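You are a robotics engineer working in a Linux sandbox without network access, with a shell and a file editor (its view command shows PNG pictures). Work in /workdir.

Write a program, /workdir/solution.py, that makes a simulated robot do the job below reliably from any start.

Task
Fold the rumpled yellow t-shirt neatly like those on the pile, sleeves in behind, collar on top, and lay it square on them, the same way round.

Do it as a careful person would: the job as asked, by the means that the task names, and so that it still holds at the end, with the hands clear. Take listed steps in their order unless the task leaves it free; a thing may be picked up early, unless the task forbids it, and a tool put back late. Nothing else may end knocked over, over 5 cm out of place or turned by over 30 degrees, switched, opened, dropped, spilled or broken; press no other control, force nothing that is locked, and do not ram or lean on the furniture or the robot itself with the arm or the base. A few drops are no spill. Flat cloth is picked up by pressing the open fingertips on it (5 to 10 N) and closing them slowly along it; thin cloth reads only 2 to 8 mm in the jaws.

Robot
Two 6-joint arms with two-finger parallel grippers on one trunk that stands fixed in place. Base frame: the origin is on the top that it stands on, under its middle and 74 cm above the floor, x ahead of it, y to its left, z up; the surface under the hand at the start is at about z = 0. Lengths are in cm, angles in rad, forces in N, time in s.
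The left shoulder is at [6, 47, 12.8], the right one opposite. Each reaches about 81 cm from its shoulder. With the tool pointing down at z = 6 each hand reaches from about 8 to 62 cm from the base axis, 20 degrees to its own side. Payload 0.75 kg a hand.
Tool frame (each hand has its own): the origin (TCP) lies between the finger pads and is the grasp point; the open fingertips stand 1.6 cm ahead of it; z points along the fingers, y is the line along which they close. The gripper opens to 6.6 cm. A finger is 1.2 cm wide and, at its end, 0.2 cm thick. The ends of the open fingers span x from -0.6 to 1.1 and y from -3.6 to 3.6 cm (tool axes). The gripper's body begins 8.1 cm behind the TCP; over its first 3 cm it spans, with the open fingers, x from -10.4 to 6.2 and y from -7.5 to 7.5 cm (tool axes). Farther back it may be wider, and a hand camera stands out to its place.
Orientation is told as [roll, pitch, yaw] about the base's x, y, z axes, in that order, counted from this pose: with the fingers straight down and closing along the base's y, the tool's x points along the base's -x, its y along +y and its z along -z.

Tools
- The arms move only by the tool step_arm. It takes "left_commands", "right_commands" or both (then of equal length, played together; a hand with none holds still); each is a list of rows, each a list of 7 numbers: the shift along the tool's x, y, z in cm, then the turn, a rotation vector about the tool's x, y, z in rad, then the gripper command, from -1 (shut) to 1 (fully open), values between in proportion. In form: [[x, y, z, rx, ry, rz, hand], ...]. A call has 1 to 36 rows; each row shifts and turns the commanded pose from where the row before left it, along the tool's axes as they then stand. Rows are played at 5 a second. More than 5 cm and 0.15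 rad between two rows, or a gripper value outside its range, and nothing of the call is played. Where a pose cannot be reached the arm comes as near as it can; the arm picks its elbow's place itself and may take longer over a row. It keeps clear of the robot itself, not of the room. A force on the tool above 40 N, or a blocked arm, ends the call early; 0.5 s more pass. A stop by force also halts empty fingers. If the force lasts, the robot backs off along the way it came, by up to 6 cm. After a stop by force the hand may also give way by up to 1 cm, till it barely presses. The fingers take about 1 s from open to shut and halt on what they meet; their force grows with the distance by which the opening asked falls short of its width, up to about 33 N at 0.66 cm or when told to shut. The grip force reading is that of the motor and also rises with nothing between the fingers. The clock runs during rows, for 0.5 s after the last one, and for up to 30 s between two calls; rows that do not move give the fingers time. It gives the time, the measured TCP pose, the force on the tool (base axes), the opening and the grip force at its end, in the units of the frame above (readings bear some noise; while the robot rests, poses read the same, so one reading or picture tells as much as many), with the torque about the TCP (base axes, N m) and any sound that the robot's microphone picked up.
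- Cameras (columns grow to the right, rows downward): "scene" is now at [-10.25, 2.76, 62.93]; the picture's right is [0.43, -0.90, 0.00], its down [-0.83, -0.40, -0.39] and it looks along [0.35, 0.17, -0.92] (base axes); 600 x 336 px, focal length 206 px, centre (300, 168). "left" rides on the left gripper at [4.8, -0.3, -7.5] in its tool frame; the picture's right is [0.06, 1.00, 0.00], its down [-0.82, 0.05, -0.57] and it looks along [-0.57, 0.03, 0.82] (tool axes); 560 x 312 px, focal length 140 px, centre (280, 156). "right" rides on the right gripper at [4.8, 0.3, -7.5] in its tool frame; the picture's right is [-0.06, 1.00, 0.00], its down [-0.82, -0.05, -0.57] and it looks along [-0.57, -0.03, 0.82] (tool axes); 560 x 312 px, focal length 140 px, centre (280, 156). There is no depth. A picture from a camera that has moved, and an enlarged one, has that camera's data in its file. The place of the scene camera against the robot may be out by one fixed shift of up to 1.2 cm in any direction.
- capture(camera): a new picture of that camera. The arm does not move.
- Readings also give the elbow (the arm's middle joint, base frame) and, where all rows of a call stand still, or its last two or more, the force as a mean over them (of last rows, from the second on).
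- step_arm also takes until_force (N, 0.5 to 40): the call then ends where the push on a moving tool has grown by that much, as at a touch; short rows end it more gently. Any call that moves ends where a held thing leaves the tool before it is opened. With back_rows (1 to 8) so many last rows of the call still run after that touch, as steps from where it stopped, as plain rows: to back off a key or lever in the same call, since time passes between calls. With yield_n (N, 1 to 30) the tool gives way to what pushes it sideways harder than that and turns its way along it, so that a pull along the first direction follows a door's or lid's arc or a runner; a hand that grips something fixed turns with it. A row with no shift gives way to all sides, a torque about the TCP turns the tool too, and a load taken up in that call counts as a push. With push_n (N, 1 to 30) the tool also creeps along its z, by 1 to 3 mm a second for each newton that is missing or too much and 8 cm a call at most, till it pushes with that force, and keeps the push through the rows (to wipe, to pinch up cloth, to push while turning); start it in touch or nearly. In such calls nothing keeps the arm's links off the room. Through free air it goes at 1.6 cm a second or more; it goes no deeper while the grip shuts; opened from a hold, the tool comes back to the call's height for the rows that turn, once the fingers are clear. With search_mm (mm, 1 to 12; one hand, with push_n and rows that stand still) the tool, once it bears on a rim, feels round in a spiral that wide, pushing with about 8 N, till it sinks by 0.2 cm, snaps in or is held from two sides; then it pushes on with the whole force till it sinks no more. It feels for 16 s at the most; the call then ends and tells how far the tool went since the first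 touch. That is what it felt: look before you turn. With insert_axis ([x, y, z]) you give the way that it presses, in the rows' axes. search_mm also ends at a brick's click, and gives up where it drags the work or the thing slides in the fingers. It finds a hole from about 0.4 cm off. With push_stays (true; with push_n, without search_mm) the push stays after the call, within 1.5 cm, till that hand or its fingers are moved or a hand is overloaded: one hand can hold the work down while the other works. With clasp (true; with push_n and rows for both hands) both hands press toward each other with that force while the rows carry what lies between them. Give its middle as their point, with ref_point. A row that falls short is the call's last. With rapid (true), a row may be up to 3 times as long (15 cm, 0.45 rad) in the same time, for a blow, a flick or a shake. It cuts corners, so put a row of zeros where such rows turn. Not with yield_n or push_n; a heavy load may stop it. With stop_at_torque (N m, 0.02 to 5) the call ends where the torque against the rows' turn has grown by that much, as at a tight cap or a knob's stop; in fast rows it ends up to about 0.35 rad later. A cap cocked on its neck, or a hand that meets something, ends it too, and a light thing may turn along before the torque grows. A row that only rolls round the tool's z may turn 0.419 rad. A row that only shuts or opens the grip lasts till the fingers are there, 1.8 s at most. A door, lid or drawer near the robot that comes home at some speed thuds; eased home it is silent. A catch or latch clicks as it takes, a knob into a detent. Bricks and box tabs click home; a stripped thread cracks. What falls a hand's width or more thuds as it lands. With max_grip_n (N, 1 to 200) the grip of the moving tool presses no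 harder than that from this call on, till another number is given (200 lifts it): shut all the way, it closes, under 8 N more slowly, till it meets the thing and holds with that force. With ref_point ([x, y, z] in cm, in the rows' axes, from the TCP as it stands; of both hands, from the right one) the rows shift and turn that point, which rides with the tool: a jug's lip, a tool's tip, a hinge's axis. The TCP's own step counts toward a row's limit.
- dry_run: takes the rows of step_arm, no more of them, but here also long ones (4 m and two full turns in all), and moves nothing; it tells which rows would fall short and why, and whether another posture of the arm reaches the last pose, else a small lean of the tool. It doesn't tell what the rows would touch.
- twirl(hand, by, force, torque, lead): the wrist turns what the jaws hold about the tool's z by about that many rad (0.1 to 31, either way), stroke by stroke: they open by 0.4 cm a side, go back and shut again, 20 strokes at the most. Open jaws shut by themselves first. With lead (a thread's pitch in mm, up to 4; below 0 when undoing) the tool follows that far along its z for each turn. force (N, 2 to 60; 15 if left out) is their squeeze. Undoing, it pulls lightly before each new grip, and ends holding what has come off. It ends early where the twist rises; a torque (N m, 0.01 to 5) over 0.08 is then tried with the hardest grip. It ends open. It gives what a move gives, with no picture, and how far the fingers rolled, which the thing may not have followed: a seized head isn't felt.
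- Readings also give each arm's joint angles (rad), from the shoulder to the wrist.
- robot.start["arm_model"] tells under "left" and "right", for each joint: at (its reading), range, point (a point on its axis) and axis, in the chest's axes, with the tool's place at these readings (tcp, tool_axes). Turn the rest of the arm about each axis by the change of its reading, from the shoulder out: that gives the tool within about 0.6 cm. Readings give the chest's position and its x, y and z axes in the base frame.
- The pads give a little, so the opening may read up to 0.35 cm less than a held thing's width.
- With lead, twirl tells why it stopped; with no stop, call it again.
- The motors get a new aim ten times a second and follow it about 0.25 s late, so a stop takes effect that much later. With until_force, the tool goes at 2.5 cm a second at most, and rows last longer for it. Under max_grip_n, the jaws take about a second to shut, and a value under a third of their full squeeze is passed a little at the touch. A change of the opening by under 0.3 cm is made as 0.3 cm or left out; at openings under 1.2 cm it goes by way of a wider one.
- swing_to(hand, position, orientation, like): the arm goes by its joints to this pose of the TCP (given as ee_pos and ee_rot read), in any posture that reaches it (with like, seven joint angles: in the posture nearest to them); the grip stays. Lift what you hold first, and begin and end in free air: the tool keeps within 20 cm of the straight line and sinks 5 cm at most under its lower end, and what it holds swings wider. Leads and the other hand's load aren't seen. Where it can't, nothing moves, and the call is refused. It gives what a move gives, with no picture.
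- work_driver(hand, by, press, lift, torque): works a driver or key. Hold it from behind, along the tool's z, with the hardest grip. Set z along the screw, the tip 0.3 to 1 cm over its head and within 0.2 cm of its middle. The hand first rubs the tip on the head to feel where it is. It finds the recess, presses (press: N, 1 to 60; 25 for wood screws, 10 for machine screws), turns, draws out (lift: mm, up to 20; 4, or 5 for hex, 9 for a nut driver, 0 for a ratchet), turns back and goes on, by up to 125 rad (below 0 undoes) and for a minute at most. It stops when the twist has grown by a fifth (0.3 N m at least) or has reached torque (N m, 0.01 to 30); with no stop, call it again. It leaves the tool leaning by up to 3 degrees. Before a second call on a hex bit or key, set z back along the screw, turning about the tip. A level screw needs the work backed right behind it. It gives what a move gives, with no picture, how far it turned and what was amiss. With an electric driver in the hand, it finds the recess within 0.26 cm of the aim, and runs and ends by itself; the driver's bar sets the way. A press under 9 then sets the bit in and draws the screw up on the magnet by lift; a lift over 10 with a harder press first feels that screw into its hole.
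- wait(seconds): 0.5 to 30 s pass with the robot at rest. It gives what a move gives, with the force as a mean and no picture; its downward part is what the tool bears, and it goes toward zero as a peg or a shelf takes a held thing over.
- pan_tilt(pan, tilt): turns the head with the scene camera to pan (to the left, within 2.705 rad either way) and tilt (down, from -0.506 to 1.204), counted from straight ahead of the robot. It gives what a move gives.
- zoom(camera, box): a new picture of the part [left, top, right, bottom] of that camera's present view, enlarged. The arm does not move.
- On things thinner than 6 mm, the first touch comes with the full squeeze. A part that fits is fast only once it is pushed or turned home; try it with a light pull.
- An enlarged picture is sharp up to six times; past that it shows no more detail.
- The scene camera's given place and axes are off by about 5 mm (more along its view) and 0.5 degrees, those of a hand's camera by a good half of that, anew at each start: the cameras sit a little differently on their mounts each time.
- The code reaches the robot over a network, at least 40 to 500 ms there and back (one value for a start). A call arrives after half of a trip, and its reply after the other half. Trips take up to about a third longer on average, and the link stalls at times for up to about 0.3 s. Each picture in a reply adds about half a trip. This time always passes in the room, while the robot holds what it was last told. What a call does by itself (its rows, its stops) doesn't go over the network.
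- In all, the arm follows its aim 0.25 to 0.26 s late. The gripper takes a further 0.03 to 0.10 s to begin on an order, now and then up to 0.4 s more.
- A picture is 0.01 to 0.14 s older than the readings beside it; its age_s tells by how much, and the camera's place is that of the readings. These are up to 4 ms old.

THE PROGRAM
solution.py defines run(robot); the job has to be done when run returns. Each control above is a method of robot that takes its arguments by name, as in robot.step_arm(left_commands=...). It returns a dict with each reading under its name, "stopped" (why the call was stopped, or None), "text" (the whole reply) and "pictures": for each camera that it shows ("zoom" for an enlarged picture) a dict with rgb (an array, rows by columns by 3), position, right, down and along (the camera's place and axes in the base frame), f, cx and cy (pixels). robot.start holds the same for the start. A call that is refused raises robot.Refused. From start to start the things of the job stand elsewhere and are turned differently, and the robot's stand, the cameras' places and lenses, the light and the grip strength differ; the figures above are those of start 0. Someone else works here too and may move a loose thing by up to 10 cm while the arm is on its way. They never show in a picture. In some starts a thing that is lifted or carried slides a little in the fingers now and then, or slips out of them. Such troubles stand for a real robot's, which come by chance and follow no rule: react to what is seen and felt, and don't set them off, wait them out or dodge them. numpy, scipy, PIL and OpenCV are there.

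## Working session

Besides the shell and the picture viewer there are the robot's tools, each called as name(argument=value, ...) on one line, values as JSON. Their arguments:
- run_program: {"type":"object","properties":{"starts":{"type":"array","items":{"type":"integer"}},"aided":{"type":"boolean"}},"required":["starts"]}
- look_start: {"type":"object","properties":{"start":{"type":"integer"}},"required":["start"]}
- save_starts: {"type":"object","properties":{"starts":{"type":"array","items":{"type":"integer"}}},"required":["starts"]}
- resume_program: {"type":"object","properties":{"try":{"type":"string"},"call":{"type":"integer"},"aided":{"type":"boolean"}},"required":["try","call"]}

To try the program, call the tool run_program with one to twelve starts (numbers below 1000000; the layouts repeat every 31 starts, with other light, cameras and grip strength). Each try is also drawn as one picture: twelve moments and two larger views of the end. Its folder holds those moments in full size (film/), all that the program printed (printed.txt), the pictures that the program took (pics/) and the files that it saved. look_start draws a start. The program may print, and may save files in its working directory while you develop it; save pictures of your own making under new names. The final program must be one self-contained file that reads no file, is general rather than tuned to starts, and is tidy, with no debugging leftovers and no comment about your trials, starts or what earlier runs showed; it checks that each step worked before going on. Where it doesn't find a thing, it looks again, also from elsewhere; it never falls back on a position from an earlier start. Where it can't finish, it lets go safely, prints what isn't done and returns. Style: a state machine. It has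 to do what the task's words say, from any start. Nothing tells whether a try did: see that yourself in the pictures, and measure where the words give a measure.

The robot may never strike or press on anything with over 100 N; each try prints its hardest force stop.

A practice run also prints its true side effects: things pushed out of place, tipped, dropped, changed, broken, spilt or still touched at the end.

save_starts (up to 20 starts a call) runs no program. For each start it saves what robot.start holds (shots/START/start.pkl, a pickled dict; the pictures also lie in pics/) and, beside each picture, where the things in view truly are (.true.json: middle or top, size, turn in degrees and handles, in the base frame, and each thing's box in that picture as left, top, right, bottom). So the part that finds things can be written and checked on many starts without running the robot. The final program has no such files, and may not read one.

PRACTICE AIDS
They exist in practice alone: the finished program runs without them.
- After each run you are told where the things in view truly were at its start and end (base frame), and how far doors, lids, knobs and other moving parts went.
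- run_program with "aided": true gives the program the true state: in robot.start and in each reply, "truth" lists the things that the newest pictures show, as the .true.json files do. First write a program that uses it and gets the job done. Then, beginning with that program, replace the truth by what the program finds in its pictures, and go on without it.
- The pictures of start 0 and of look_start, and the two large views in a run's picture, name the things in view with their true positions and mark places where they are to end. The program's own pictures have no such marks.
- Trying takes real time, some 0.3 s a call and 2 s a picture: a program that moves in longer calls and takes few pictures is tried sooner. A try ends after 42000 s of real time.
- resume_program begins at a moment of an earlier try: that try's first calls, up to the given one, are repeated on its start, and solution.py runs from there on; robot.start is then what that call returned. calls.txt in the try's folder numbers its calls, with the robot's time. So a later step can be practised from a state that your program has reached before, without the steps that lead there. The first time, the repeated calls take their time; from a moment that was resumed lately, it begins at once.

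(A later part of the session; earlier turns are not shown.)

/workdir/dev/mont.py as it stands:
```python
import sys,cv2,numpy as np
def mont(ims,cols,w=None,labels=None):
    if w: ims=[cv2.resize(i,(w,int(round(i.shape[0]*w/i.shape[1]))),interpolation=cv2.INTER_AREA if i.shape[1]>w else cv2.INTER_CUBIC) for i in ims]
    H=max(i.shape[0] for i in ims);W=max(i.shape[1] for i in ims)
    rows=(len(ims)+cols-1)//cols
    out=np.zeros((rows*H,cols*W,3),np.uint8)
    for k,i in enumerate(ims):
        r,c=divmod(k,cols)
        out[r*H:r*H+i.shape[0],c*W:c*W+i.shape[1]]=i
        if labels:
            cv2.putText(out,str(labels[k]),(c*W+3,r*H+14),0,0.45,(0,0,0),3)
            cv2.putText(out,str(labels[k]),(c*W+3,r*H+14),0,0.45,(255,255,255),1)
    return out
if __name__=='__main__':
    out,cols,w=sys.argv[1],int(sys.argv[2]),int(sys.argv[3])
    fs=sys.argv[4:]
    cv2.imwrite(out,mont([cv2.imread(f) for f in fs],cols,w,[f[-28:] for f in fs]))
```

run_program(starts=[12,13,14,16,17,5,19,25,2,30,43,44], aided=true)

```text
start 12: the program ran to its end; ended at 366 s after 170 calls; force stops 0; side effects: none; picture: runs/007_start12/film.png
truly, at the start (base frame, cm): yellow t-shirt middle [17.2, 20.6, 2.6], its own corners (two of the hem, then the upper outer ends) [[18.6, 19.3, 0.1], [17.7, 26.0, 0.1], [17.1, 30.1, 0.5], [20.4, 11.3, 0.1]], the middle of its top edge [21.7, 31.2, 0.1], 24% lying open; folded yellow t-shirt middle [30.0, -26.0, 5.2], turned -102.0 degrees; folded yellow t-shirt middle [30.6, -26.3, 3.1], turned -101.0 degrees; folded yellow t-shirt middle [29.9, -26.6, 1.0], turned -104.0 degrees; lunch box lid middle [52.7, 61.9, 6.7], turned to -0.0 degrees (shut 0.0, open 105.0); water bottle middle [53.0, -80.0, 10.7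], turned -78.0 degrees; lunch box middle [53.0, 62.0, 2.2], turned -78.0 degrees
truly, at the end (base frame, cm): yellow t-shirt middle [29.1, -26.0, 7.9], its own corners (two of the hem, then the upper outer ends) [[36.2, -35.3, 6.9], [40.0, -19.5, 6.8], [32.7, -25.7, 7.4], [34.9, -38.1, 3.3]], the middle of its top edge [37.7, -27.7, 9.6], 29% lying open; folded yellow t-shirt middle [30.0, -25.9, 5.2], turned -102.0 degrees; lunch box lid middle [52.7, 61.9, 6.7], turned to -0.0 degrees (shut 0.0, open 105.0); folded yellow t-shirt middle [30.6, -26.3, 3.1], turned -101.0 degrees; folded yellow t-shirt middle [29.9, -26.6, 1.0], turned -104.0 degrees; lunch box middle [53.0, 62.0, 2.2], turned -78.0 degrees; water bottle middle [53.0, -80.0, 10.7], turned -78.0 degrees
truly, parts that move: lunch box lid turns from 0 (shut) to 105 (open) degrees: -0 at the start, -0 to -0 on the way, -0 at the end

start 13: the program ran to its end; ended at 325 s after 148 calls; force stops 0; side effects: none; picture: runs/007_start13/film.png
truly, at the start (base frame, cm): yellow t-shirt middle [24.5, 3.7, 2.6], its own corners (two of the hem, then the upper outer ends) [[25.9, 2.4, 0.1], [25.1, 9.0, 0.1], [24.5, 13.2, 0.5], [27.6, -5.6, 0.1]], the middle of its top edge [29.1, 14.3, 0.1], 24% lying open; folded yellow t-shirt middle [28.6, -32.8, 5.2], turned -57.0 degrees; folded yellow t-shirt middle [28.7, -32.5, 3.1], turned -56.0 degrees; folded yellow t-shirt middle [28.6, -33.4, 1.0], turned -59.0 degrees; lunch box lid middle [52.7, 51.9, 6.7], turned to -0.0 degrees (shut 0.0, open 105.0)
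truly, at the end (base frame, cm): yellow t-shirt middle [34.9, 4.3, 1.0], its own corners (two of the hem, then the upper outer ends) [[19.1, 19.8, 0.2], [16.6, -2.6, 0.2], [45.4, -14.3, 0.1], [38.7, 20.6, 0.1]], the middle of its top edge [46.3, 3.7, 0.5], 72% lying open; folded yellow t-shirt middle [28.7, -32.5, 3.1], turned -56.0 degrees; folded yellow t-shirt middle [28.6, -32.8, 5.2], turned -57.0 degrees; folded yellow t-shirt middle [28.6, -33.4, 1.0], turned -59.0 degrees; lunch box lid middle [52.7, 51.9, 6.7], turned to -0.0 degrees (shut 0.0, open 105.0); lunch box middle [53.0, 52.0, 2.2], turned -78.0 degrees
truly, parts that move: lunch box lid turns from 0 (shut) to 105 (open) degrees: -0 at the start, -0 to -0 on the way, -0 at the end

start 14: the program ran to its end; ended at 246 s after 123 calls; force stops 0; side effects: none; picture: runs/007_start14/film.png
truly, at the start (base frame, cm): yellow t-shirt middle [18.6, 8.4, 2.6], its own corners (two of the hem, then the upper outer ends) [[20.3, 7.8, 0.1], [16.8, 13.5, 0.1], [14.5, 17.0, 0.5], [25.3, 1.2, 0.1]], the middle of its top edge [18.2, 19.9, 0.1], 24% lying open; folded yellow t-shirt middle [29.6, -24.9, 5.2], turned -82.0 degrees; folded yellow t-shirt middle [30.3, -23.8, 3.1], turned -81.0 degrees; folded yellow t-shirt middle [29.8, -24.5, 1.0], turned -83.0 degrees
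truly, at the end (base frame, cm): yellow t-shirt middle [34.9, 8.3, 0.8], its own corners (two of the hem, then the upper outer ends) [[46.2, -7.9, 1.4], [51.9, 16.1, 0.6], [24.5, 27.1, 1.7], [19.6, -5.8, 1.8]], the middle of its top edge [19.7, 14.2, 0.8], 73% lying open; folded yellow t-shirt middle [30.3, -23.8, 3.1], turned -81.0 degrees; folded yellow t-shirt middle [29.6, -24.9, 5.2], turned -82.0 degrees; folded yellow t-shirt middle [29.8, -24.5, 1.0], turned -83.0 degrees; lunch box lid middle [52.7, 51.9, 6.7], turned to -0.0 degrees (shut 0.0, open 105.0); lunch box middle [53.0, 52.0, 2.2], turned -78.0 degrees
truly, parts that move: lunch box lid turns from 0 (shut) to 105 (open) degrees: -0 at the start, -0 to -0 on the way, -0 at the end

start 16: the program ran to its end; ended at 402 s after 181 calls; force stops 0; side effects: shirt is still touched; picture: runs/007_start16/film.png
truly, at the start (base frame, cm): yellow t-shirt middle [16.3, 6.2, 2.6], its own corners (two of the hem, then the upper outer ends) [[17.9, 5.2, 0.1], [15.6, 11.5, 0.1], [14.1, 15.4, 0.5], [21.5, -2.2, 0.1]], the middle of its top edge [18.3, 17.5, 0.1], 24% lying open; folded yellow t-shirt middle [29.3, -32.1, 5.2], turned -109.0 degrees; folded yellow t-shirt middle [29.8, -32.0, 3.1], turned -108.0 degrees; folded yellow t-shirt middle [29.1, -32.2, 1.0], turned -111.0 degrees; water bottle middle [53.0, -85.0, 10.7], turned -78.0 degrees
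truly, at the end (base frame, cm): yellow t-shirt middle [28.7, -17.6, 4.1], its own corners (two of the hem, then the upper outer ends) [[31.1, -19.6, 0.1], [24.6, 0.6, 1.1], [29.8, -17.3, 0.4], [38.3, -24.6, 1.1]], the middle of its top edge [33.6, -29.7, 7.7], 35% lying open; folded yellow t-shirt middle [29.3, -32.1, 5.2], turned -109.0 degrees; folded yellow t-shirt middle [29.8, -32.0, 3.1], turned -108.0 degrees; folded yellow t-shirt middle [29.1, -32.2, 1.0], turned -111.0 degrees; lunch box lid middle [52.7, 56.9, 6.7], turned to -0.0 degrees (shut 0.0, open 105.0); lunch box middle [53.0, 57.0, 2.2], turned -78.0 degrees
truly, parts that move: lunch box lid turns from 0 (shut) to 105 (open) degrees: -0 at the start, -0 to -0 on the way, -0 at the end

start 17: the program ran to its end; ended at 194 s after 99 calls; force stops 0; side effects: shirt is still touched; picture: runs/007_start17/film.png
truly, at the start (base frame, cm): yellow t-shirt middle [21.6, 4.9, 2.6], its own corners (two of the hem, then the upper outer ends) [[23.4, 4.5, 0.1], [19.2, 9.7, 0.1], [16.5, 13.0, 0.5], [29.1, -1.4, 0.1]], the middle of its top edge [19.9, 16.3, 0.1], 24% lying open; lunch box lid middle [52.7, 51.9, 6.7], turned to -0.0 degrees (shut 0.0, open 105.0); folded yellow t-shirt middle [28.7, -29.3, 5.2], turned -120.0 degrees; lunch box middle [53.0, 52.0, 2.2], turned -78.0 degrees; folded yellow t-shirt middle [29.2, -28.7, 3.1], turned -118.0 degrees; folded yellow t-shirt middle [28.4, -29.0, 1.0], turned -121.0 degrees
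truly, at the end (base frame, cm): yellow t-shirt middle [25.1, 4.8, 1.8], its own corners (two of the hem, then the upper outer ends) [[44.6, -7.5, 0.2], [44.0, 0.8, 1.0], [11.7, 8.2, 0.6], [13.7, -8.3, 4.8]], the middle of its top edge [13.5, 14.5, 2.0], 49% lying open; folded yellow t-shirt middle [28.7, -29.3, 5.2], turned -120.0 degrees; folded yellow t-shirt middle [29.2, -28.7, 3.1], turned -118.0 degrees; folded yellow t-shirt middle [28.4, -29.0, 1.0], turned -121.0 degrees
truly, parts that move: lunch box lid turns from 0 (shut) to 105 (open) degrees: -0 at the start, -0 to -0 on the way, -0 at the end

start 5: the program ran to its end; ended at 340 s after 161 calls; force stops 0; side effects: none; picture: runs/007_start5/film.png
truly, at the start (base frame, cm): yellow t-shirt middle [13.0, 19.6, 2.6], its own corners (two of the hem, then the upper outer ends) [[14.5, 18.4, 0.1], [13.2, 25.0, 0.1], [12.4, 29.1, 0.5], [16.8, 10.5, 0.1]], the middle of its top edge [16.9, 30.5, 0.1], 24% lying open; water bottle middle [53.0, -75.0, 10.7], turned -78.0 degrees; folded yellow t-shirt middle [22.7, -22.1, 5.2], turned -58.0 degrees; folded yellow t-shirt middle [22.8, -21.8, 3.1], turned -56.0 degrees; folded yellow t-shirt middle [22.7, -22.6, 1.0], turned -59.0 degrees; lunch box lid middle [52.7, 66.9, 6.7], turned to -0.0 degrees (shut 0.0, open 105.0); lunch box middle [53.0, 67.0, 2.2], turned -78.0 degrees
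truly, at the end (base frame, cm): yellow t-shirt middle [30.1, 12.5, 1.1], its own corners (two of the hem, then the upper outer ends) [[28.0, 39.2, 1.5], [15.0, 17.0, 0.7], [38.1, -5.9, 1.0], [12.7, 10.2, 0.6]], the middle of its top edge [35.0, -3.7, 0.3], 51% lying open; folded yellow t-shirt middle [22.8, -21.8, 3.1], turned -56.0 degrees; folded yellow t-shirt middle [22.7, -22.1, 5.2], turned -58.0 degrees; folded yellow t-shirt middle [22.7, -22.6, 1.0], turned -59.0 degrees; lunch box lid middle [52.7, 66.9, 6.7], turned to -0.0 degrees (shut 0.0, open 105.0); lunch box middle [53.0, 67.0, 2.2], turned -78.0 degrees
truly, parts that move: lunch box lid turns from 0 (shut) to 105 (open) degrees: -0 at the start, -0 to -0 on the way, -0 at the end

start 19: the program ran to its end; ended at 157 s after 74 calls; force stops 0; side effects: shirt is still touched; picture: runs/007_start19/film.png
truly, at the start (base frame, cm): yellow t-shirt middle [3.5, 21.2, 2.6], its own corners (two of the hem, then the upper outer ends) [[5.1, 20.1, 0.1], [3.2, 26.5, 0.1], [1.9, 30.5, 0.5], [8.1, 12.4, 0.1]], the middle of its top edge [6.3, 32.3, 0.1], 24% lying open; lunch box lid middle [42.7, 61.9, 6.7], turned to -0.0 degrees (shut 0.0, open 105.0); lunch box middle [43.0, 62.0, 2.2], turned -78.0 degrees; water bottle middle [43.0, -80.0, 10.7], turned -78.0 degrees; folded yellow t-shirt middle [5.6, -21.7, 5.2], turned -96.0 degrees
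truly, at the end (base frame, cm): yellow t-shirt middle [32.7, 5.7, 3.3], its own corners (two of the hem, then the upper outer ends) [[14.8, -3.2, 0.2], [12.8, 18.8, 0.6], [38.9, 21.4, 0.1], [42.7, -11.1, 3.6]], the middle of its top edge [39.6, 6.4, 8.7], 61% lying open; folded yellow t-shirt middle [5.6, -21.7, 5.2], turned -96.0 degrees; folded yellow t-shirt middle [6.2, -21.7, 3.1], turned -95.0 degrees; folded yellow t-shirt middle [5.5, -22.5, 1.0], turned -97.0 degrees; lunch box lid middle [42.7, 61.9, 6.7], turned to -0.0 degrees (shut 0.0, open 105.0)
truly, parts that move: lunch box lid turns from 0 (shut) to 105 (open) degrees: -0 at the start, -0 to -0 on the way, -0 at the end

start 25: the program ran to its end; ended at 342 s after 163 calls; force stops 0; side effects: none; picture: runs/007_start25/film.png
truly, at the start (base frame, cm): yellow t-shirt middle [7.6, 15.0, 2.6], its own corners (two of the hem, then the upper outer ends) [[9.4, 14.5, 0.1], [5.4, 19.9, 0.1], [2.9, 23.2, 0.5], [14.9, 8.4, 0.1]], the middle of its top edge [6.3, 26.4, 0.1], 24% lying open; folded yellow t-shirt middle [24.6, -21.5, 5.2], turned -68.0 degrees; folded yellow t-shirt middle [25.0, -21.2, 3.1], turned -67.0 degrees; folded yellow t-shirt middle [24.7, -21.8, 1.0], turned -69.0 degrees; lunch box lid middle [47.7, 56.9, 6.7], turned to -0.0 degrees (shut 0.0, open 105.0); lunch box middle [48.0, 57.0, 2.2], turned -78.0 degrees; water bottle middle [48.0, -85.0, 10.7], turned -78.0 degrees
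truly, at the end (base frame, cm): yellow t-shirt middle [26.6, 14.6, 1.1], its own corners (two of the hem, then the upper outer ends) [[15.2, 0.0, 0.2], [6.5, 22.1, 0.3], [27.3, 21.1, 1.0], [41.6, -2.3, 2.3]], the middle of its top edge [25.9, 16.6, 3.1], 60% lying open; folded yellow t-shirt middle [25.0, -21.2, 3.1], turned -67.0 degrees; folded yellow t-shirt middle [24.6, -21.5, 5.2], turned -68.0 degrees; folded yellow t-shirt middle [24.7, -21.8, 1.0], turned -69.0 degrees; lunch box lid middle [47.7, 56.9, 6.7], turned to -0.0 degrees (shut 0.0, open 105.0); lunch box middle [48.0, 57.0, 2.2], turned -78.0 degrees
truly, parts that move: lunch box lid turns from 0 (shut) to 105 (open) degrees: -0 at the start, -0 to -0 on the way, -0 at the end

start 2: the program ran to its end; ended at 191 s after 99 calls; force stops 1, the hardest at 46 N; side effects: shirt is still touched; picture: runs/007_start2/film.png
truly, at the start (base frame, cm): yellow t-shirt middle [17.7, 20.9, 2.6], its own corners (two of the hem, then the upper outer ends) [[19.3, 19.9, 0.1], [17.1, 26.2, 0.1], [15.6, 30.1, 0.5], [22.8, 12.4, 0.1]], the middle of its top edge [19.8, 32.2, 0.1], 24% lying open; lunch box lid middle [52.7, 61.9, 6.7], turned to -0.0 degrees (shut 0.0, open 105.0); water bottle middle [53.0, -80.0, 10.7], turned -78.0 degrees; folded yellow t-shirt middle [22.8, -16.9, 5.2], turned -86.0 degrees; folded yellow t-shirt middle [23.6, -16.0, 3.1], turned -85.0 degrees; folded yellow t-shirt middle [23.1, -16.8, 1.0], turned -88.0 degrees; lunch box middle [53.0, 62.0, 2.2], turned -78.0 degrees
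truly, at the end (base frame, cm): yellow t-shirt middle [27.8, 16.8, 0.7], its own corners (two of the hem, then the upper outer ends) [[44.1, -3.1, 0.6], [52.8, 22.2, 0.2], [24.7, 32.6, 0.3], [13.5, 6.1, 0.1]], the middle of its top edge [10.7, 23.3, 0.6], 81% lying open; folded yellow t-shirt middle [23.6, -16.0, 3.1], turned -85.0 degrees; folded yellow t-shirt middle [23.1, -16.8, 1.0], turned -88.0 degrees; folded yellow t-shirt middle [22.8, -16.9, 5.2], turned -86.0 degrees
truly, parts that move: lunch box lid turns from 0 (shut) to 105 (open) degrees: -0 at the start, -0 to -0 on the way, -0 at the end

start 30: the program ran to its end; ended at 108 s after 49 calls; force stops 0; side effects: shirt is still touched; picture: runs/007_start30/film.png
truly, at the start (base frame, cm): yellow t-shirt middle [12.1, 11.6, 2.6], its own corners (two of the hem, then the upper outer ends) [[13.5, 10.4, 0.1], [12.4, 17.0, 0.1], [11.7, 21.1, 0.5], [15.5, 2.4, 0.1]], the middle of its top edge [16.3, 22.4, 0.1], 24% lying open; water bottle middle [48.0, -80.0, 10.7], turned -78.0 degrees; folded yellow t-shirt middle [20.6, -18.9, 5.2], turned -120.0 degrees; folded yellow t-shirt middle [21.1, -18.3, 3.1], turned -119.0 degrees; lunch box lid middle [47.7, 61.9, 6.7], turned to -0.0 degrees (shut 0.0, open 105.0); folded yellow t-shirt middle [20.3, -18.6, 1.0], turned -122.0 degrees; lunch box middle [48.0, 62.0, 2.2], turned -78.0 degrees
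truly, at the end (base frame, cm): yellow t-shirt middle [36.3, 14.2, 1.5], its own corners (two of the hem, then the upper outer ends) [[18.1, 2.1, 9.7], [18.9, 29.0, 6.1], [44.9, 24.1, 0.1], [38.5, -3.4, 0.1]], the middle of its top edge [55.5, 11.8, 0.2], 77% lying open; folded yellow t-shirt middle [20.6, -18.9, 5.2], turned -120.0 degrees; folded yellow t-shirt middle [21.1, -18.3, 3.1], turned -119.0 degrees; folded yellow t-shirt middle [20.3, -18.6, 1.0], turned -122.0 degrees; lunch box lid middle [47.7, 61.9, 6.7], turned to -0.0 degrees (shut 0.0, open 105.0); lunch box middle [48.0, 62.0, 2.2], turned -78.0 degrees
truly, parts that move: lunch box lid turns from 0 (shut) to 105 (open) degrees: -0 at the start, -0 to -0 on the way, -0 at the end

start 43: the program ran to its end; ended at 270 s after 135 calls; force stops 0; side effects: none; picture: runs/007_start43/film.png
truly, at the start (base frame, cm): yellow t-shirt middle [17.2, 20.6, 2.6], its own corners (two of the hem, then the upper outer ends) [[18.6, 19.3, 0.1], [17.7, 26.0, 0.1], [17.1, 30.1, 0.5], [20.4, 11.3, 0.1]], the middle of its top edge [21.7, 31.2, 0.1], 24% lying open; folded yellow t-shirt middle [30.0, -26.0, 5.2], turned -102.0 degrees; folded yellow t-shirt middle [30.6, -26.3, 3.1], turned -101.0 degrees; folded yellow t-shirt middle [29.9, -26.6, 1.0], turned -104.0 degrees; lunch box lid middle [52.7, 61.9, 6.7], turned to -0.0 degrees (shut 0.0, open 105.0); water bottle middle [53.0, -80.0, 10.7], turned -78.0 degrees; lunch box middle [53.0, 62.0, 2.2], turned -78.0 degrees
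truly, at the end (base frame, cm): yellow t-shirt middle [30.9, 13.1, 0.7], its own corners (two of the hem, then the upper outer ends) [[43.7, -10.8, 0.3], [22.4, 6.5, 2.2], [29.5, 40.4, 2.1], [20.1, -1.8, 0.4]], the middle of its top edge [20.0, 22.8, 0.2], 55% lying open; folded yellow t-shirt middle [30.6, -26.3, 3.1], turned -101.0 degrees; folded yellow t-shirt middle [30.0, -26.0, 5.2], turned -102.0 degrees; folded yellow t-shirt middle [29.9, -26.6, 1.0], turned -104.0 degrees; lunch box lid middle [52.7, 61.9, 6.7], turned to -0.0 degrees (shut 0.0, open 105.0); lunch box middle [53.0, 62.0, 2.2], turned -78.0 degrees
truly, parts that move: lunch box lid turns from 0 (shut) to 105 (open) degrees: -0 at the start, -0 to -0 on the way, -0 at the end

start 44: the program ran to its end; ended at 290 s after 160 calls; force stops 0; side effects: none; picture: runs/007_start44/film.png
truly, at the start (base frame, cm): yellow t-shirt middle [24.5, 3.7, 2.6], its own corners (two of the hem, then the upper outer ends) [[25.9, 2.4, 0.1], [25.1, 9.0, 0.1], [24.5, 13.2, 0.5], [27.6, -5.6, 0.1]], the middle of its top edge [29.1, 14.3, 0.1], 24% lying open; lunch box lid middle [52.7, 51.9, 6.7], turned to -0.0 degrees (shut 0.0, open 105.0); lunch box middle [53.0, 52.0, 2.2], turned -78.0 degrees; folded yellow t-shirt middle [28.6, -32.8, 5.2], turned -57.0 degrees; folded yellow t-shirt middle [28.7, -32.5, 3.1], turned -56.0 degrees; folded yellow t-shirt middle [28.6, -33.4, 1.0], turned -59.0 degrees
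truly, at the end (base frame, cm): yellow t-shirt middle [32.6, 14.9, 0.8], its own corners (two of the hem, then the upper outer ends) [[44.8, -11.2, 1.4], [23.4, 4.7, 1.6], [29.3, 38.8, 2.3], [17.9, 3.0, 0.5]], the middle of its top edge [23.9, 28.3, 0.2], 48% lying open; folded yellow t-shirt middle [28.7, -32.5, 3.1], turned -56.0 degrees; folded yellow t-shirt middle [28.6, -32.8, 5.2], turned -57.0 degrees; folded yellow t-shirt middle [28.6, -33.4, 1.0], turned -59.0 degrees; lunch box lid middle [52.7, 51.9, 6.7], turned to -0.0 degrees (shut 0.0, open 105.0); lunch box middle [53.0, 52.0, 2.2], turned -78.0 degrees
truly, parts that move: lunch box lid turns from 0 (shut) to 105 (open) degrees: -0 at the start, -0 to -0 on the way, -0 at the end
```

```bash
cd /workdir; for s in 12 13 14 16 17 5 19 25 2 30 43 44; do echo "== $s: $(grep -c . runs/007_start$s/log.txt) $(grep '^\[' runs/007_start$s/log.txt | grep -o '[0-9]*s/[0-9]*' | tail -1) $(tail -1 runs/007_start$s/log.txt | cut -c1-150)"; done; cut -c1-200 runs/007_start12/log.txt | head -48
cat > dev/sheet.py <<'E'
import sys,glob,cv2,numpy as np,re
sys.path.insert(0,'/workdir/dev')
from mont import mont
# sheet.py run starts(comma) regex cols width
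run,starts,pat,cols,w=sys.argv[1],sys.argv[2].split(','),sys.argv[3],int(sys.argv[4]),int(sys.argv[5])
ims=[];lab=[]
for s in starts:
    for f in sorted(glob.glob(f'/workdir/runs/{run}_start{s}/d[0-9]*.png')):
        n=f.split('/')[-1][1:-4]
        if re.search(pat,n): im=cv2.imread(f); ims.append(cv2.resize(im,(w,w),interpolation=cv2.INTER_AREA)); lab.append(f'{s}:{n}')
cv2.imwrite('/workdir/view/a.png',mont(ims,cols,None,lab)); print(len(ims))
E
python dev/sheet.py 007 12 . 6 250
```

```text
== 12: 73 359s/5790 END {'name': 'yellow t-shirt', 'centre': [29.1, -26.0, 7.9], 'corners': [[41.0, -18.7, 5.4], [22.4, -14.8, 8.1], [18.6, -28.7, 8.4], [34.9, -38.1, 3.3
== 13: 74 322s/5329 [146] 322s/5329 unpleat | l [50.3 14.2  0.2] e=[ 0.2 -0.5 -0.7] F=[ 8.8 -5.7  0.3] w=3.45 | r [50.4 -8.2  0.3] e=[ 0.3  0.3 -0.1] F=[-1.  -1.2  1.5] w
== 14: 54 242s/4504 [120] 242s/4504 laid | l [53.6 16.7  1.6] e=[-0.2  0.3  0.1] F=[-14.8   9.   -0.4] w=0.34 | r [47.2 -8.4  1.3] e=[ 0.1  0.2 -0.2] F=[-13.7 -10.1  -0.4
== 16: 110 391s/6957 sol.Setback: the right hand fell short of its pose
== 17: 69 183s/4166 sol.Setback: the left hand fell short of its pose
== 5: 90 337s/6205 [159] 337s/6205 laid | l [28.7 37.6  1.7] e=[-0.4  0.1  0.2] F=[-2.3 -0.9  1.2] w=0.32 | r [39.8 -3.6  1.3] e=[-0.2 -0.4 -0.2] F=[-6.9 -7.8  0.8] w=0.
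== 19: 54 147s/2789 sol.Setback: the left hand fell short of its pose
== 25: 90 339s/6137 [161] 339s/6137 laid | l [31.5 30.9  1.8] e=[ 0.  -0.1  0.3] F=[-3.9 -5.2  2.5] w=0.52 | r [38.6 -1.4  1.1] e=[-1.9  1.3 -0.4] F=[-9.  -2.5  0.8] w=0.
== 2: 71 190s/3790 sol.Setback: a move was stopped: stopped in row 1 (right hand): the force on the tool passed its limit at 46 N (the readings are from after the stop) 
== 30: 39 97s/1802 sol.Setback: the left hand fell short of its pose
== 43: 63 267s/4871 [133] 267s/4871 laid | l [30.5 40.   1.9] e=[-0.5  0.   0.4] F=[-5.  -1.4 -0.1] w=0.35 | r [43.3 -8.9  1.3] e=[-0.8 -0.2 -0.2] F=[-7.  -4.6  0.4] w=0.
== 44: 90 288s/5709 [158] 288s/5709 laid | l [30.8 36.9  1.5] e=[-0.2  0.   0. ] F=[-3.9 -0.1  0.9] w=0.42 | r [ 42.9 -11.3   1.3] e=[-1.2  0.4 -0.2] F=[-8.3 -4.1  0. ] w
cal 4 [ 0.7 -0.7  0.2] 0.20503370238548788
[13] 11s look L0 area=360 ([[18.6, 19.3, 0.1], [17.7, 26.0, 0.1], [17.1, 30.1, 0.5], [20.4, 11.3, 0.1]], [21.7, 31.2, 0.1], 0.24, 7.3)
[16] 25s/251 pinch tip | l [19.4 32.1  0.3] e=[ 0.6 -0.2  0.6] F=[ 0.1 -2.4  8.9] w=0.44
[17] 27s/307 up | l [19.4 32.4 37.9] e=[ 0.   0.1 -0.1] F=[ 0.1  2.  -5.2] w=0.41
[19] 35s/459 trail | l [ 3.  27.5  6.3] e=[ 0.5 -0.   0.3] F=[-0.3 -3.8  0.9] w=0.37
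[21] 35s look trail area=434 ([[24.2, -2.8, 0.3], [25.0, 2.3, 0.2], [12.6, 19.2, 0.1], [20.1, 13.9, 0.1]], [3.6, 26.5, 5.9], 0.28, 8.1)
[23] 48s/802 pinch low | r [23.7 -0.9  0. ] e=[0.4 0.  0.6] F=[2.6 4.3 7.9] w=0.44
   d 35.50456271541565
   stretch cmd=33.5 meas=33.0 f=7.4,-2.7 w=0.37,0.41
   stretch cmd=35.0 meas=34.2 f=8.4,4.4 w=0.37,0.41
   stretch cmd=36.5 meas=35.8 f=7.1,5.2 w=0.37,0.41
   stretch cmd=38.0 meas=37.3 f=7.4,6.0 w=0.37,0.41
   stretch cmd=39.5 meas=38.9 f=7.0,4.3 w=0.37,0.41
   stretch cmd=41.0 meas=40.3 f=7.2,5.6 w=0.37,0.41
[33] 62s/1071 laid | l [32.1 34.   1.8] e=[-0.2  0.1  0.3] F=[-5.5  1.1  0.5] w=0.37 | r [42.1 -6.3  1.5] e=[-0.7 -0.7 -0. ] F=[-6.9 -7.   1. ] w=0.41
[38] 68s look L1 area=951 ([[48.2, -7.0, 1.0], [20.1, -2.8, 0.2], [16.2, 29.9, 0.1], [29.4, 13.6, 0.1]], [33.7, 34.1, 0.2], 0.61, 3.6)
   fits c0.71 c0.71 c0.90 c1.77 F2.47
[41] 84s/1363 pinch tip | r [47.4 -3.6  0. ] e=[0.2 0.  0.6] F=[3.2 1.7 9.3] w=0.44
[42] 87s/1422 up | r [47.6 -4.3 35.6] e=[ 0.1  0.4 -2.4] F=[ 3.   2.2 -1.7] w=0.37
[44] 95s/1651 trail | r [  1.8 -28.5   5.5] e=[ 0.3 -0.2 -0.5] F=[0.2 5.  1. ] w=0.26
[46] 95s look trail area=504 ([[0.9, -30.8, 7.5], [7.8, -13.5, 0.2], [22.7, 0.1, 0.1], [17.1, -8.5, 0.2]], [14.9, 11.4, 2.1], 0.34, 7.6)
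[49] 104s/1945 pinch low | l [12.5 13.4  0.5] e=[ 0.6 -0.1  0.6] F=[-0.7 -0.9  9.5] w=0.37
   d 43.93663817324506
   stretch cmd=41.9 meas=41.9 f=-5.5,0.7 w=0.33,0.26
   stretch cmd=43.4 meas=42.9 f=7.6,2.8 w=0.33,0.26
   stretch cmd=44.9 meas=44.2 f=7.2,4.2 w=0.33,0.26
   stretch cmd=46.4 meas=45.6 f=8.7,5.8 w=0.33,0.26
[57] 115s/2296 laid | l [31.7 37.3  2. ] e=[-0.  -0.   0.5] F=[-5.4  0.   0. ] w=0.33 | r [42.8 -6.3  1.3] e=[-0.5 -0.2 -0.2] F=[-7.2 -6.6  0.8] w=0.26
[62] 121s look L2 area=888 ([[46.1, -7.8, 1.8], [20.4, 1.8, 0.2], [22.8, 34.7, 0.1], [28.8, 15.1, 0.2]], [34.5, 36.9, 0.5], 0.57, 3.5)
   fits c0.45 c0.45 c0.45 c0.45 F2.72
[65] 137s/2699 pinch pair | l [21.2  2.3  0.5] e=[0.9 0.  0.6] F=[0.5 0.2 8.7] w=0.41 | r [46.  -5.4  0.2] e=[0.4 0.1 0.6] F=[0.4 0.3 8.8] w=0.33
   d 25.900000000000002 turn -71.89096119424883 k -1
[67] 143s/2869 hang | l [57.4 19.9 44.8] e=[ 0.  -0.5 -0.2] F=[ -9.8   4.8 -10.2] w=0.37 | r [57.1 -4.8 43.9] e=[-0.3  0.7 -1.1] F=[-4.4 -3.3 -3.5] w=0.3
[72] 154s/3101 laid | l [11.3 20.8  2. ] e=[0.9 0.3 0.5] F=[ 0.8 -0.4  3.9] w=0.33 | r [10.9 -5.6  1.3] e=[ 0.5 -0.1 -0.2] F=[0.5 1.2 3.3] w=0.3
[78] 162s look L3 area=1344 ([[9.4, -6.8, 0.2], [9.2, 21.1, 0.2], [40.3, 25.3, 0.1], [37.2, -7.8, 0.1]], [50.1, 9.6, 0.2], 0.86, 3.3)
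   fits c0.71 c0.71 c1.18 c1.12 F1.37
[81] 174s/3242 pinch pair | l [11.  21.1  0.4] e=[ 0.8 -0.1  0.6] F=[-0.1  0.1  9.7] w=0.33 | r [11.4 -3.9  0.1] e=[0.8 0.1 0.6] F=[1.5 0.6 9.2] w=0.52
   d 25.900000000000002 turn -15.421602797795458 k 1
[83] 178s/3363 hang | l [ 8.5 28.4 44.8] e=[ 0.1 -0.2 -0.2] F=[-0.4 -0.2 -3.8] w=0.33 | r [ 1.5  4.4 43.2] e=[-0.2  0.8 -1.8] F=[ 0.   2.4 -1.9] w=0.52
[88] 188s/3545 laid | l [53.9 16.6  1.7] e=[0.1 0.1 0.2] F=[-12.    7.4  -0.7] w=0.33 | r [47.  -8.9  1.5] e=[-0.2 -0.3  0. ] F=[-10.2  -9.4   0.5] w=0.52
[94] 196s look L4 area=1242 ([[45.3, -10.4, 2.0], [53.1, 16.5, 0.6], [25.7, 28.2, 1.7], [21.6, -7.7, 0.1]], [16.2, 14.1, 0.2], 0.8, 3.2)
   fits c1.21 c1.52 c1.45 c1.50 F1.98
[97] 212s/3808 pinch pair | l [22.8 22.5  0.5] e=[ 0.9 -0.1  0.6] F=[0.7 0.2 8.6] w=0.33 | r [18.7  3.   0.2] e=[0.6 0.  0.6] F=[-0.6 -3.2  8.2] w=0.26
   d 22.3 turn -2.7840035301449877 k -1
[99] 218s/3899 hang | l [59.3 12.1 42.4] e=[ 0.  -0.6 -0.1] F=[-4.4  1.3 -1.8] w=0.33 | r [53.1 -8.2 42.2] e=[-0.4  0.7 -0.3] F=[5.4 5.  6.3] w=0.22
[104] 228s/4035 laid | l [17.2 24.8  1.6] e=[0.8 0.6 0.1] F=[2.7 1.6 0.1] w=0.33 | r [10.6  2.7  2. ] e=[0.  0.  0.5] F=[-0.2  0.9  6.3] w=0.22
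[110] 236s look L5 area=1342 ([[43.5, -11.6, 0.3], [51.9, 14.6, 0.5], [25.1, 33.6, 1.0], [16.5, -8.4, 0.2]], [10.7, 15.0, 0.2], 0.88, 2.4)
   fits c0.90 c0.93 c0.75 c1.11 F1.15
25
```

View /workdir/view/a.png

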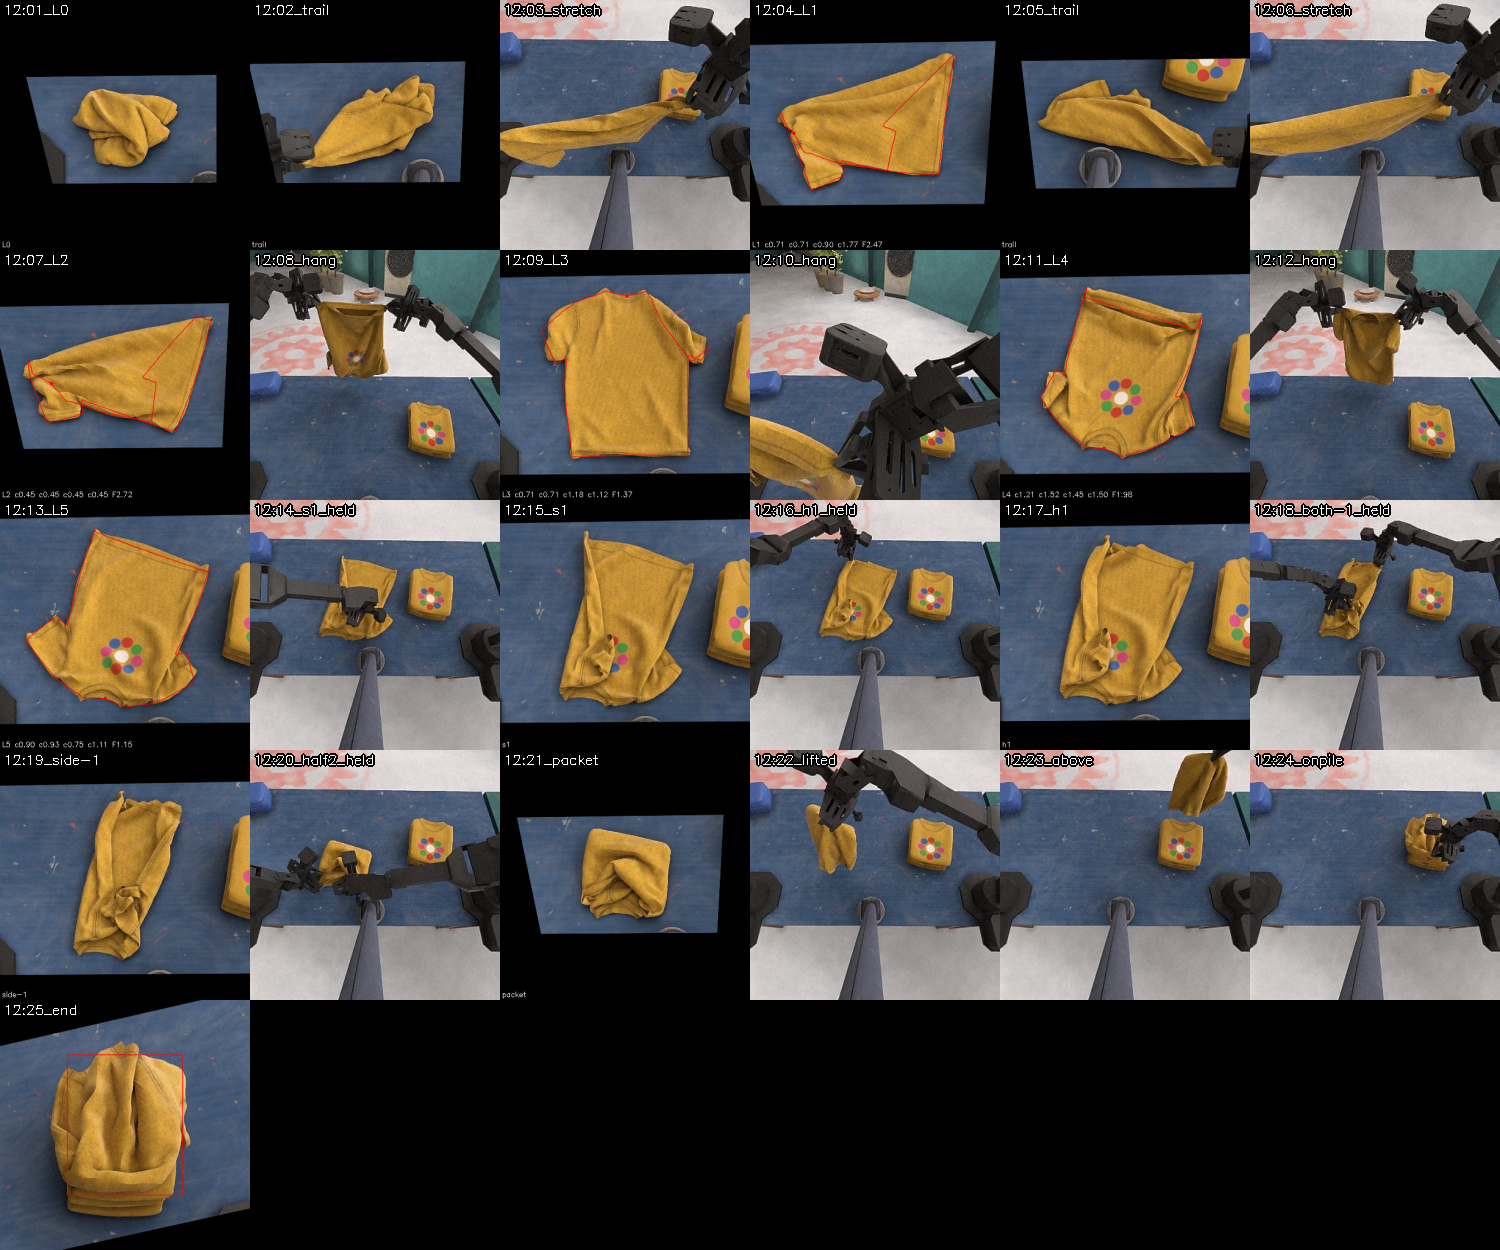

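```bash
cd /workdir; python dev/sheet.py 007 13,14,16,17,5,19 '_L[1-9]' 7 215
```

```text
25
```

View /workdir/view/a.png

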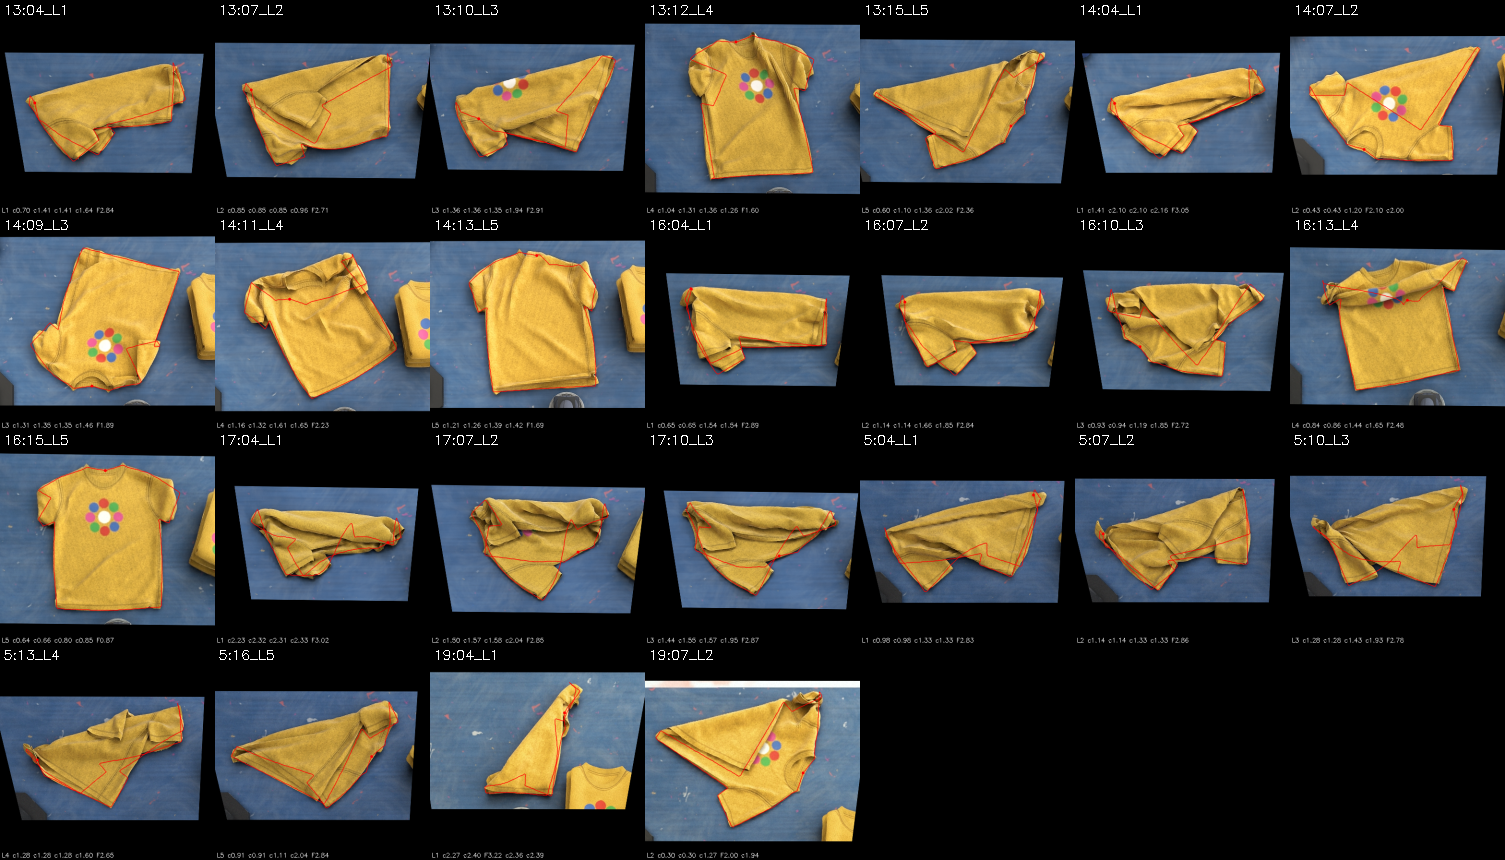

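```bash
cd /workdir; python dev/sheet.py 007 25,2,30,43,44 '_L[1-9]' 7 215; cp view/a.png view/b.png; python dev/sheet.py 007 16 '^(1[4-9]|2)' 5 300
```

```text
19
10
```

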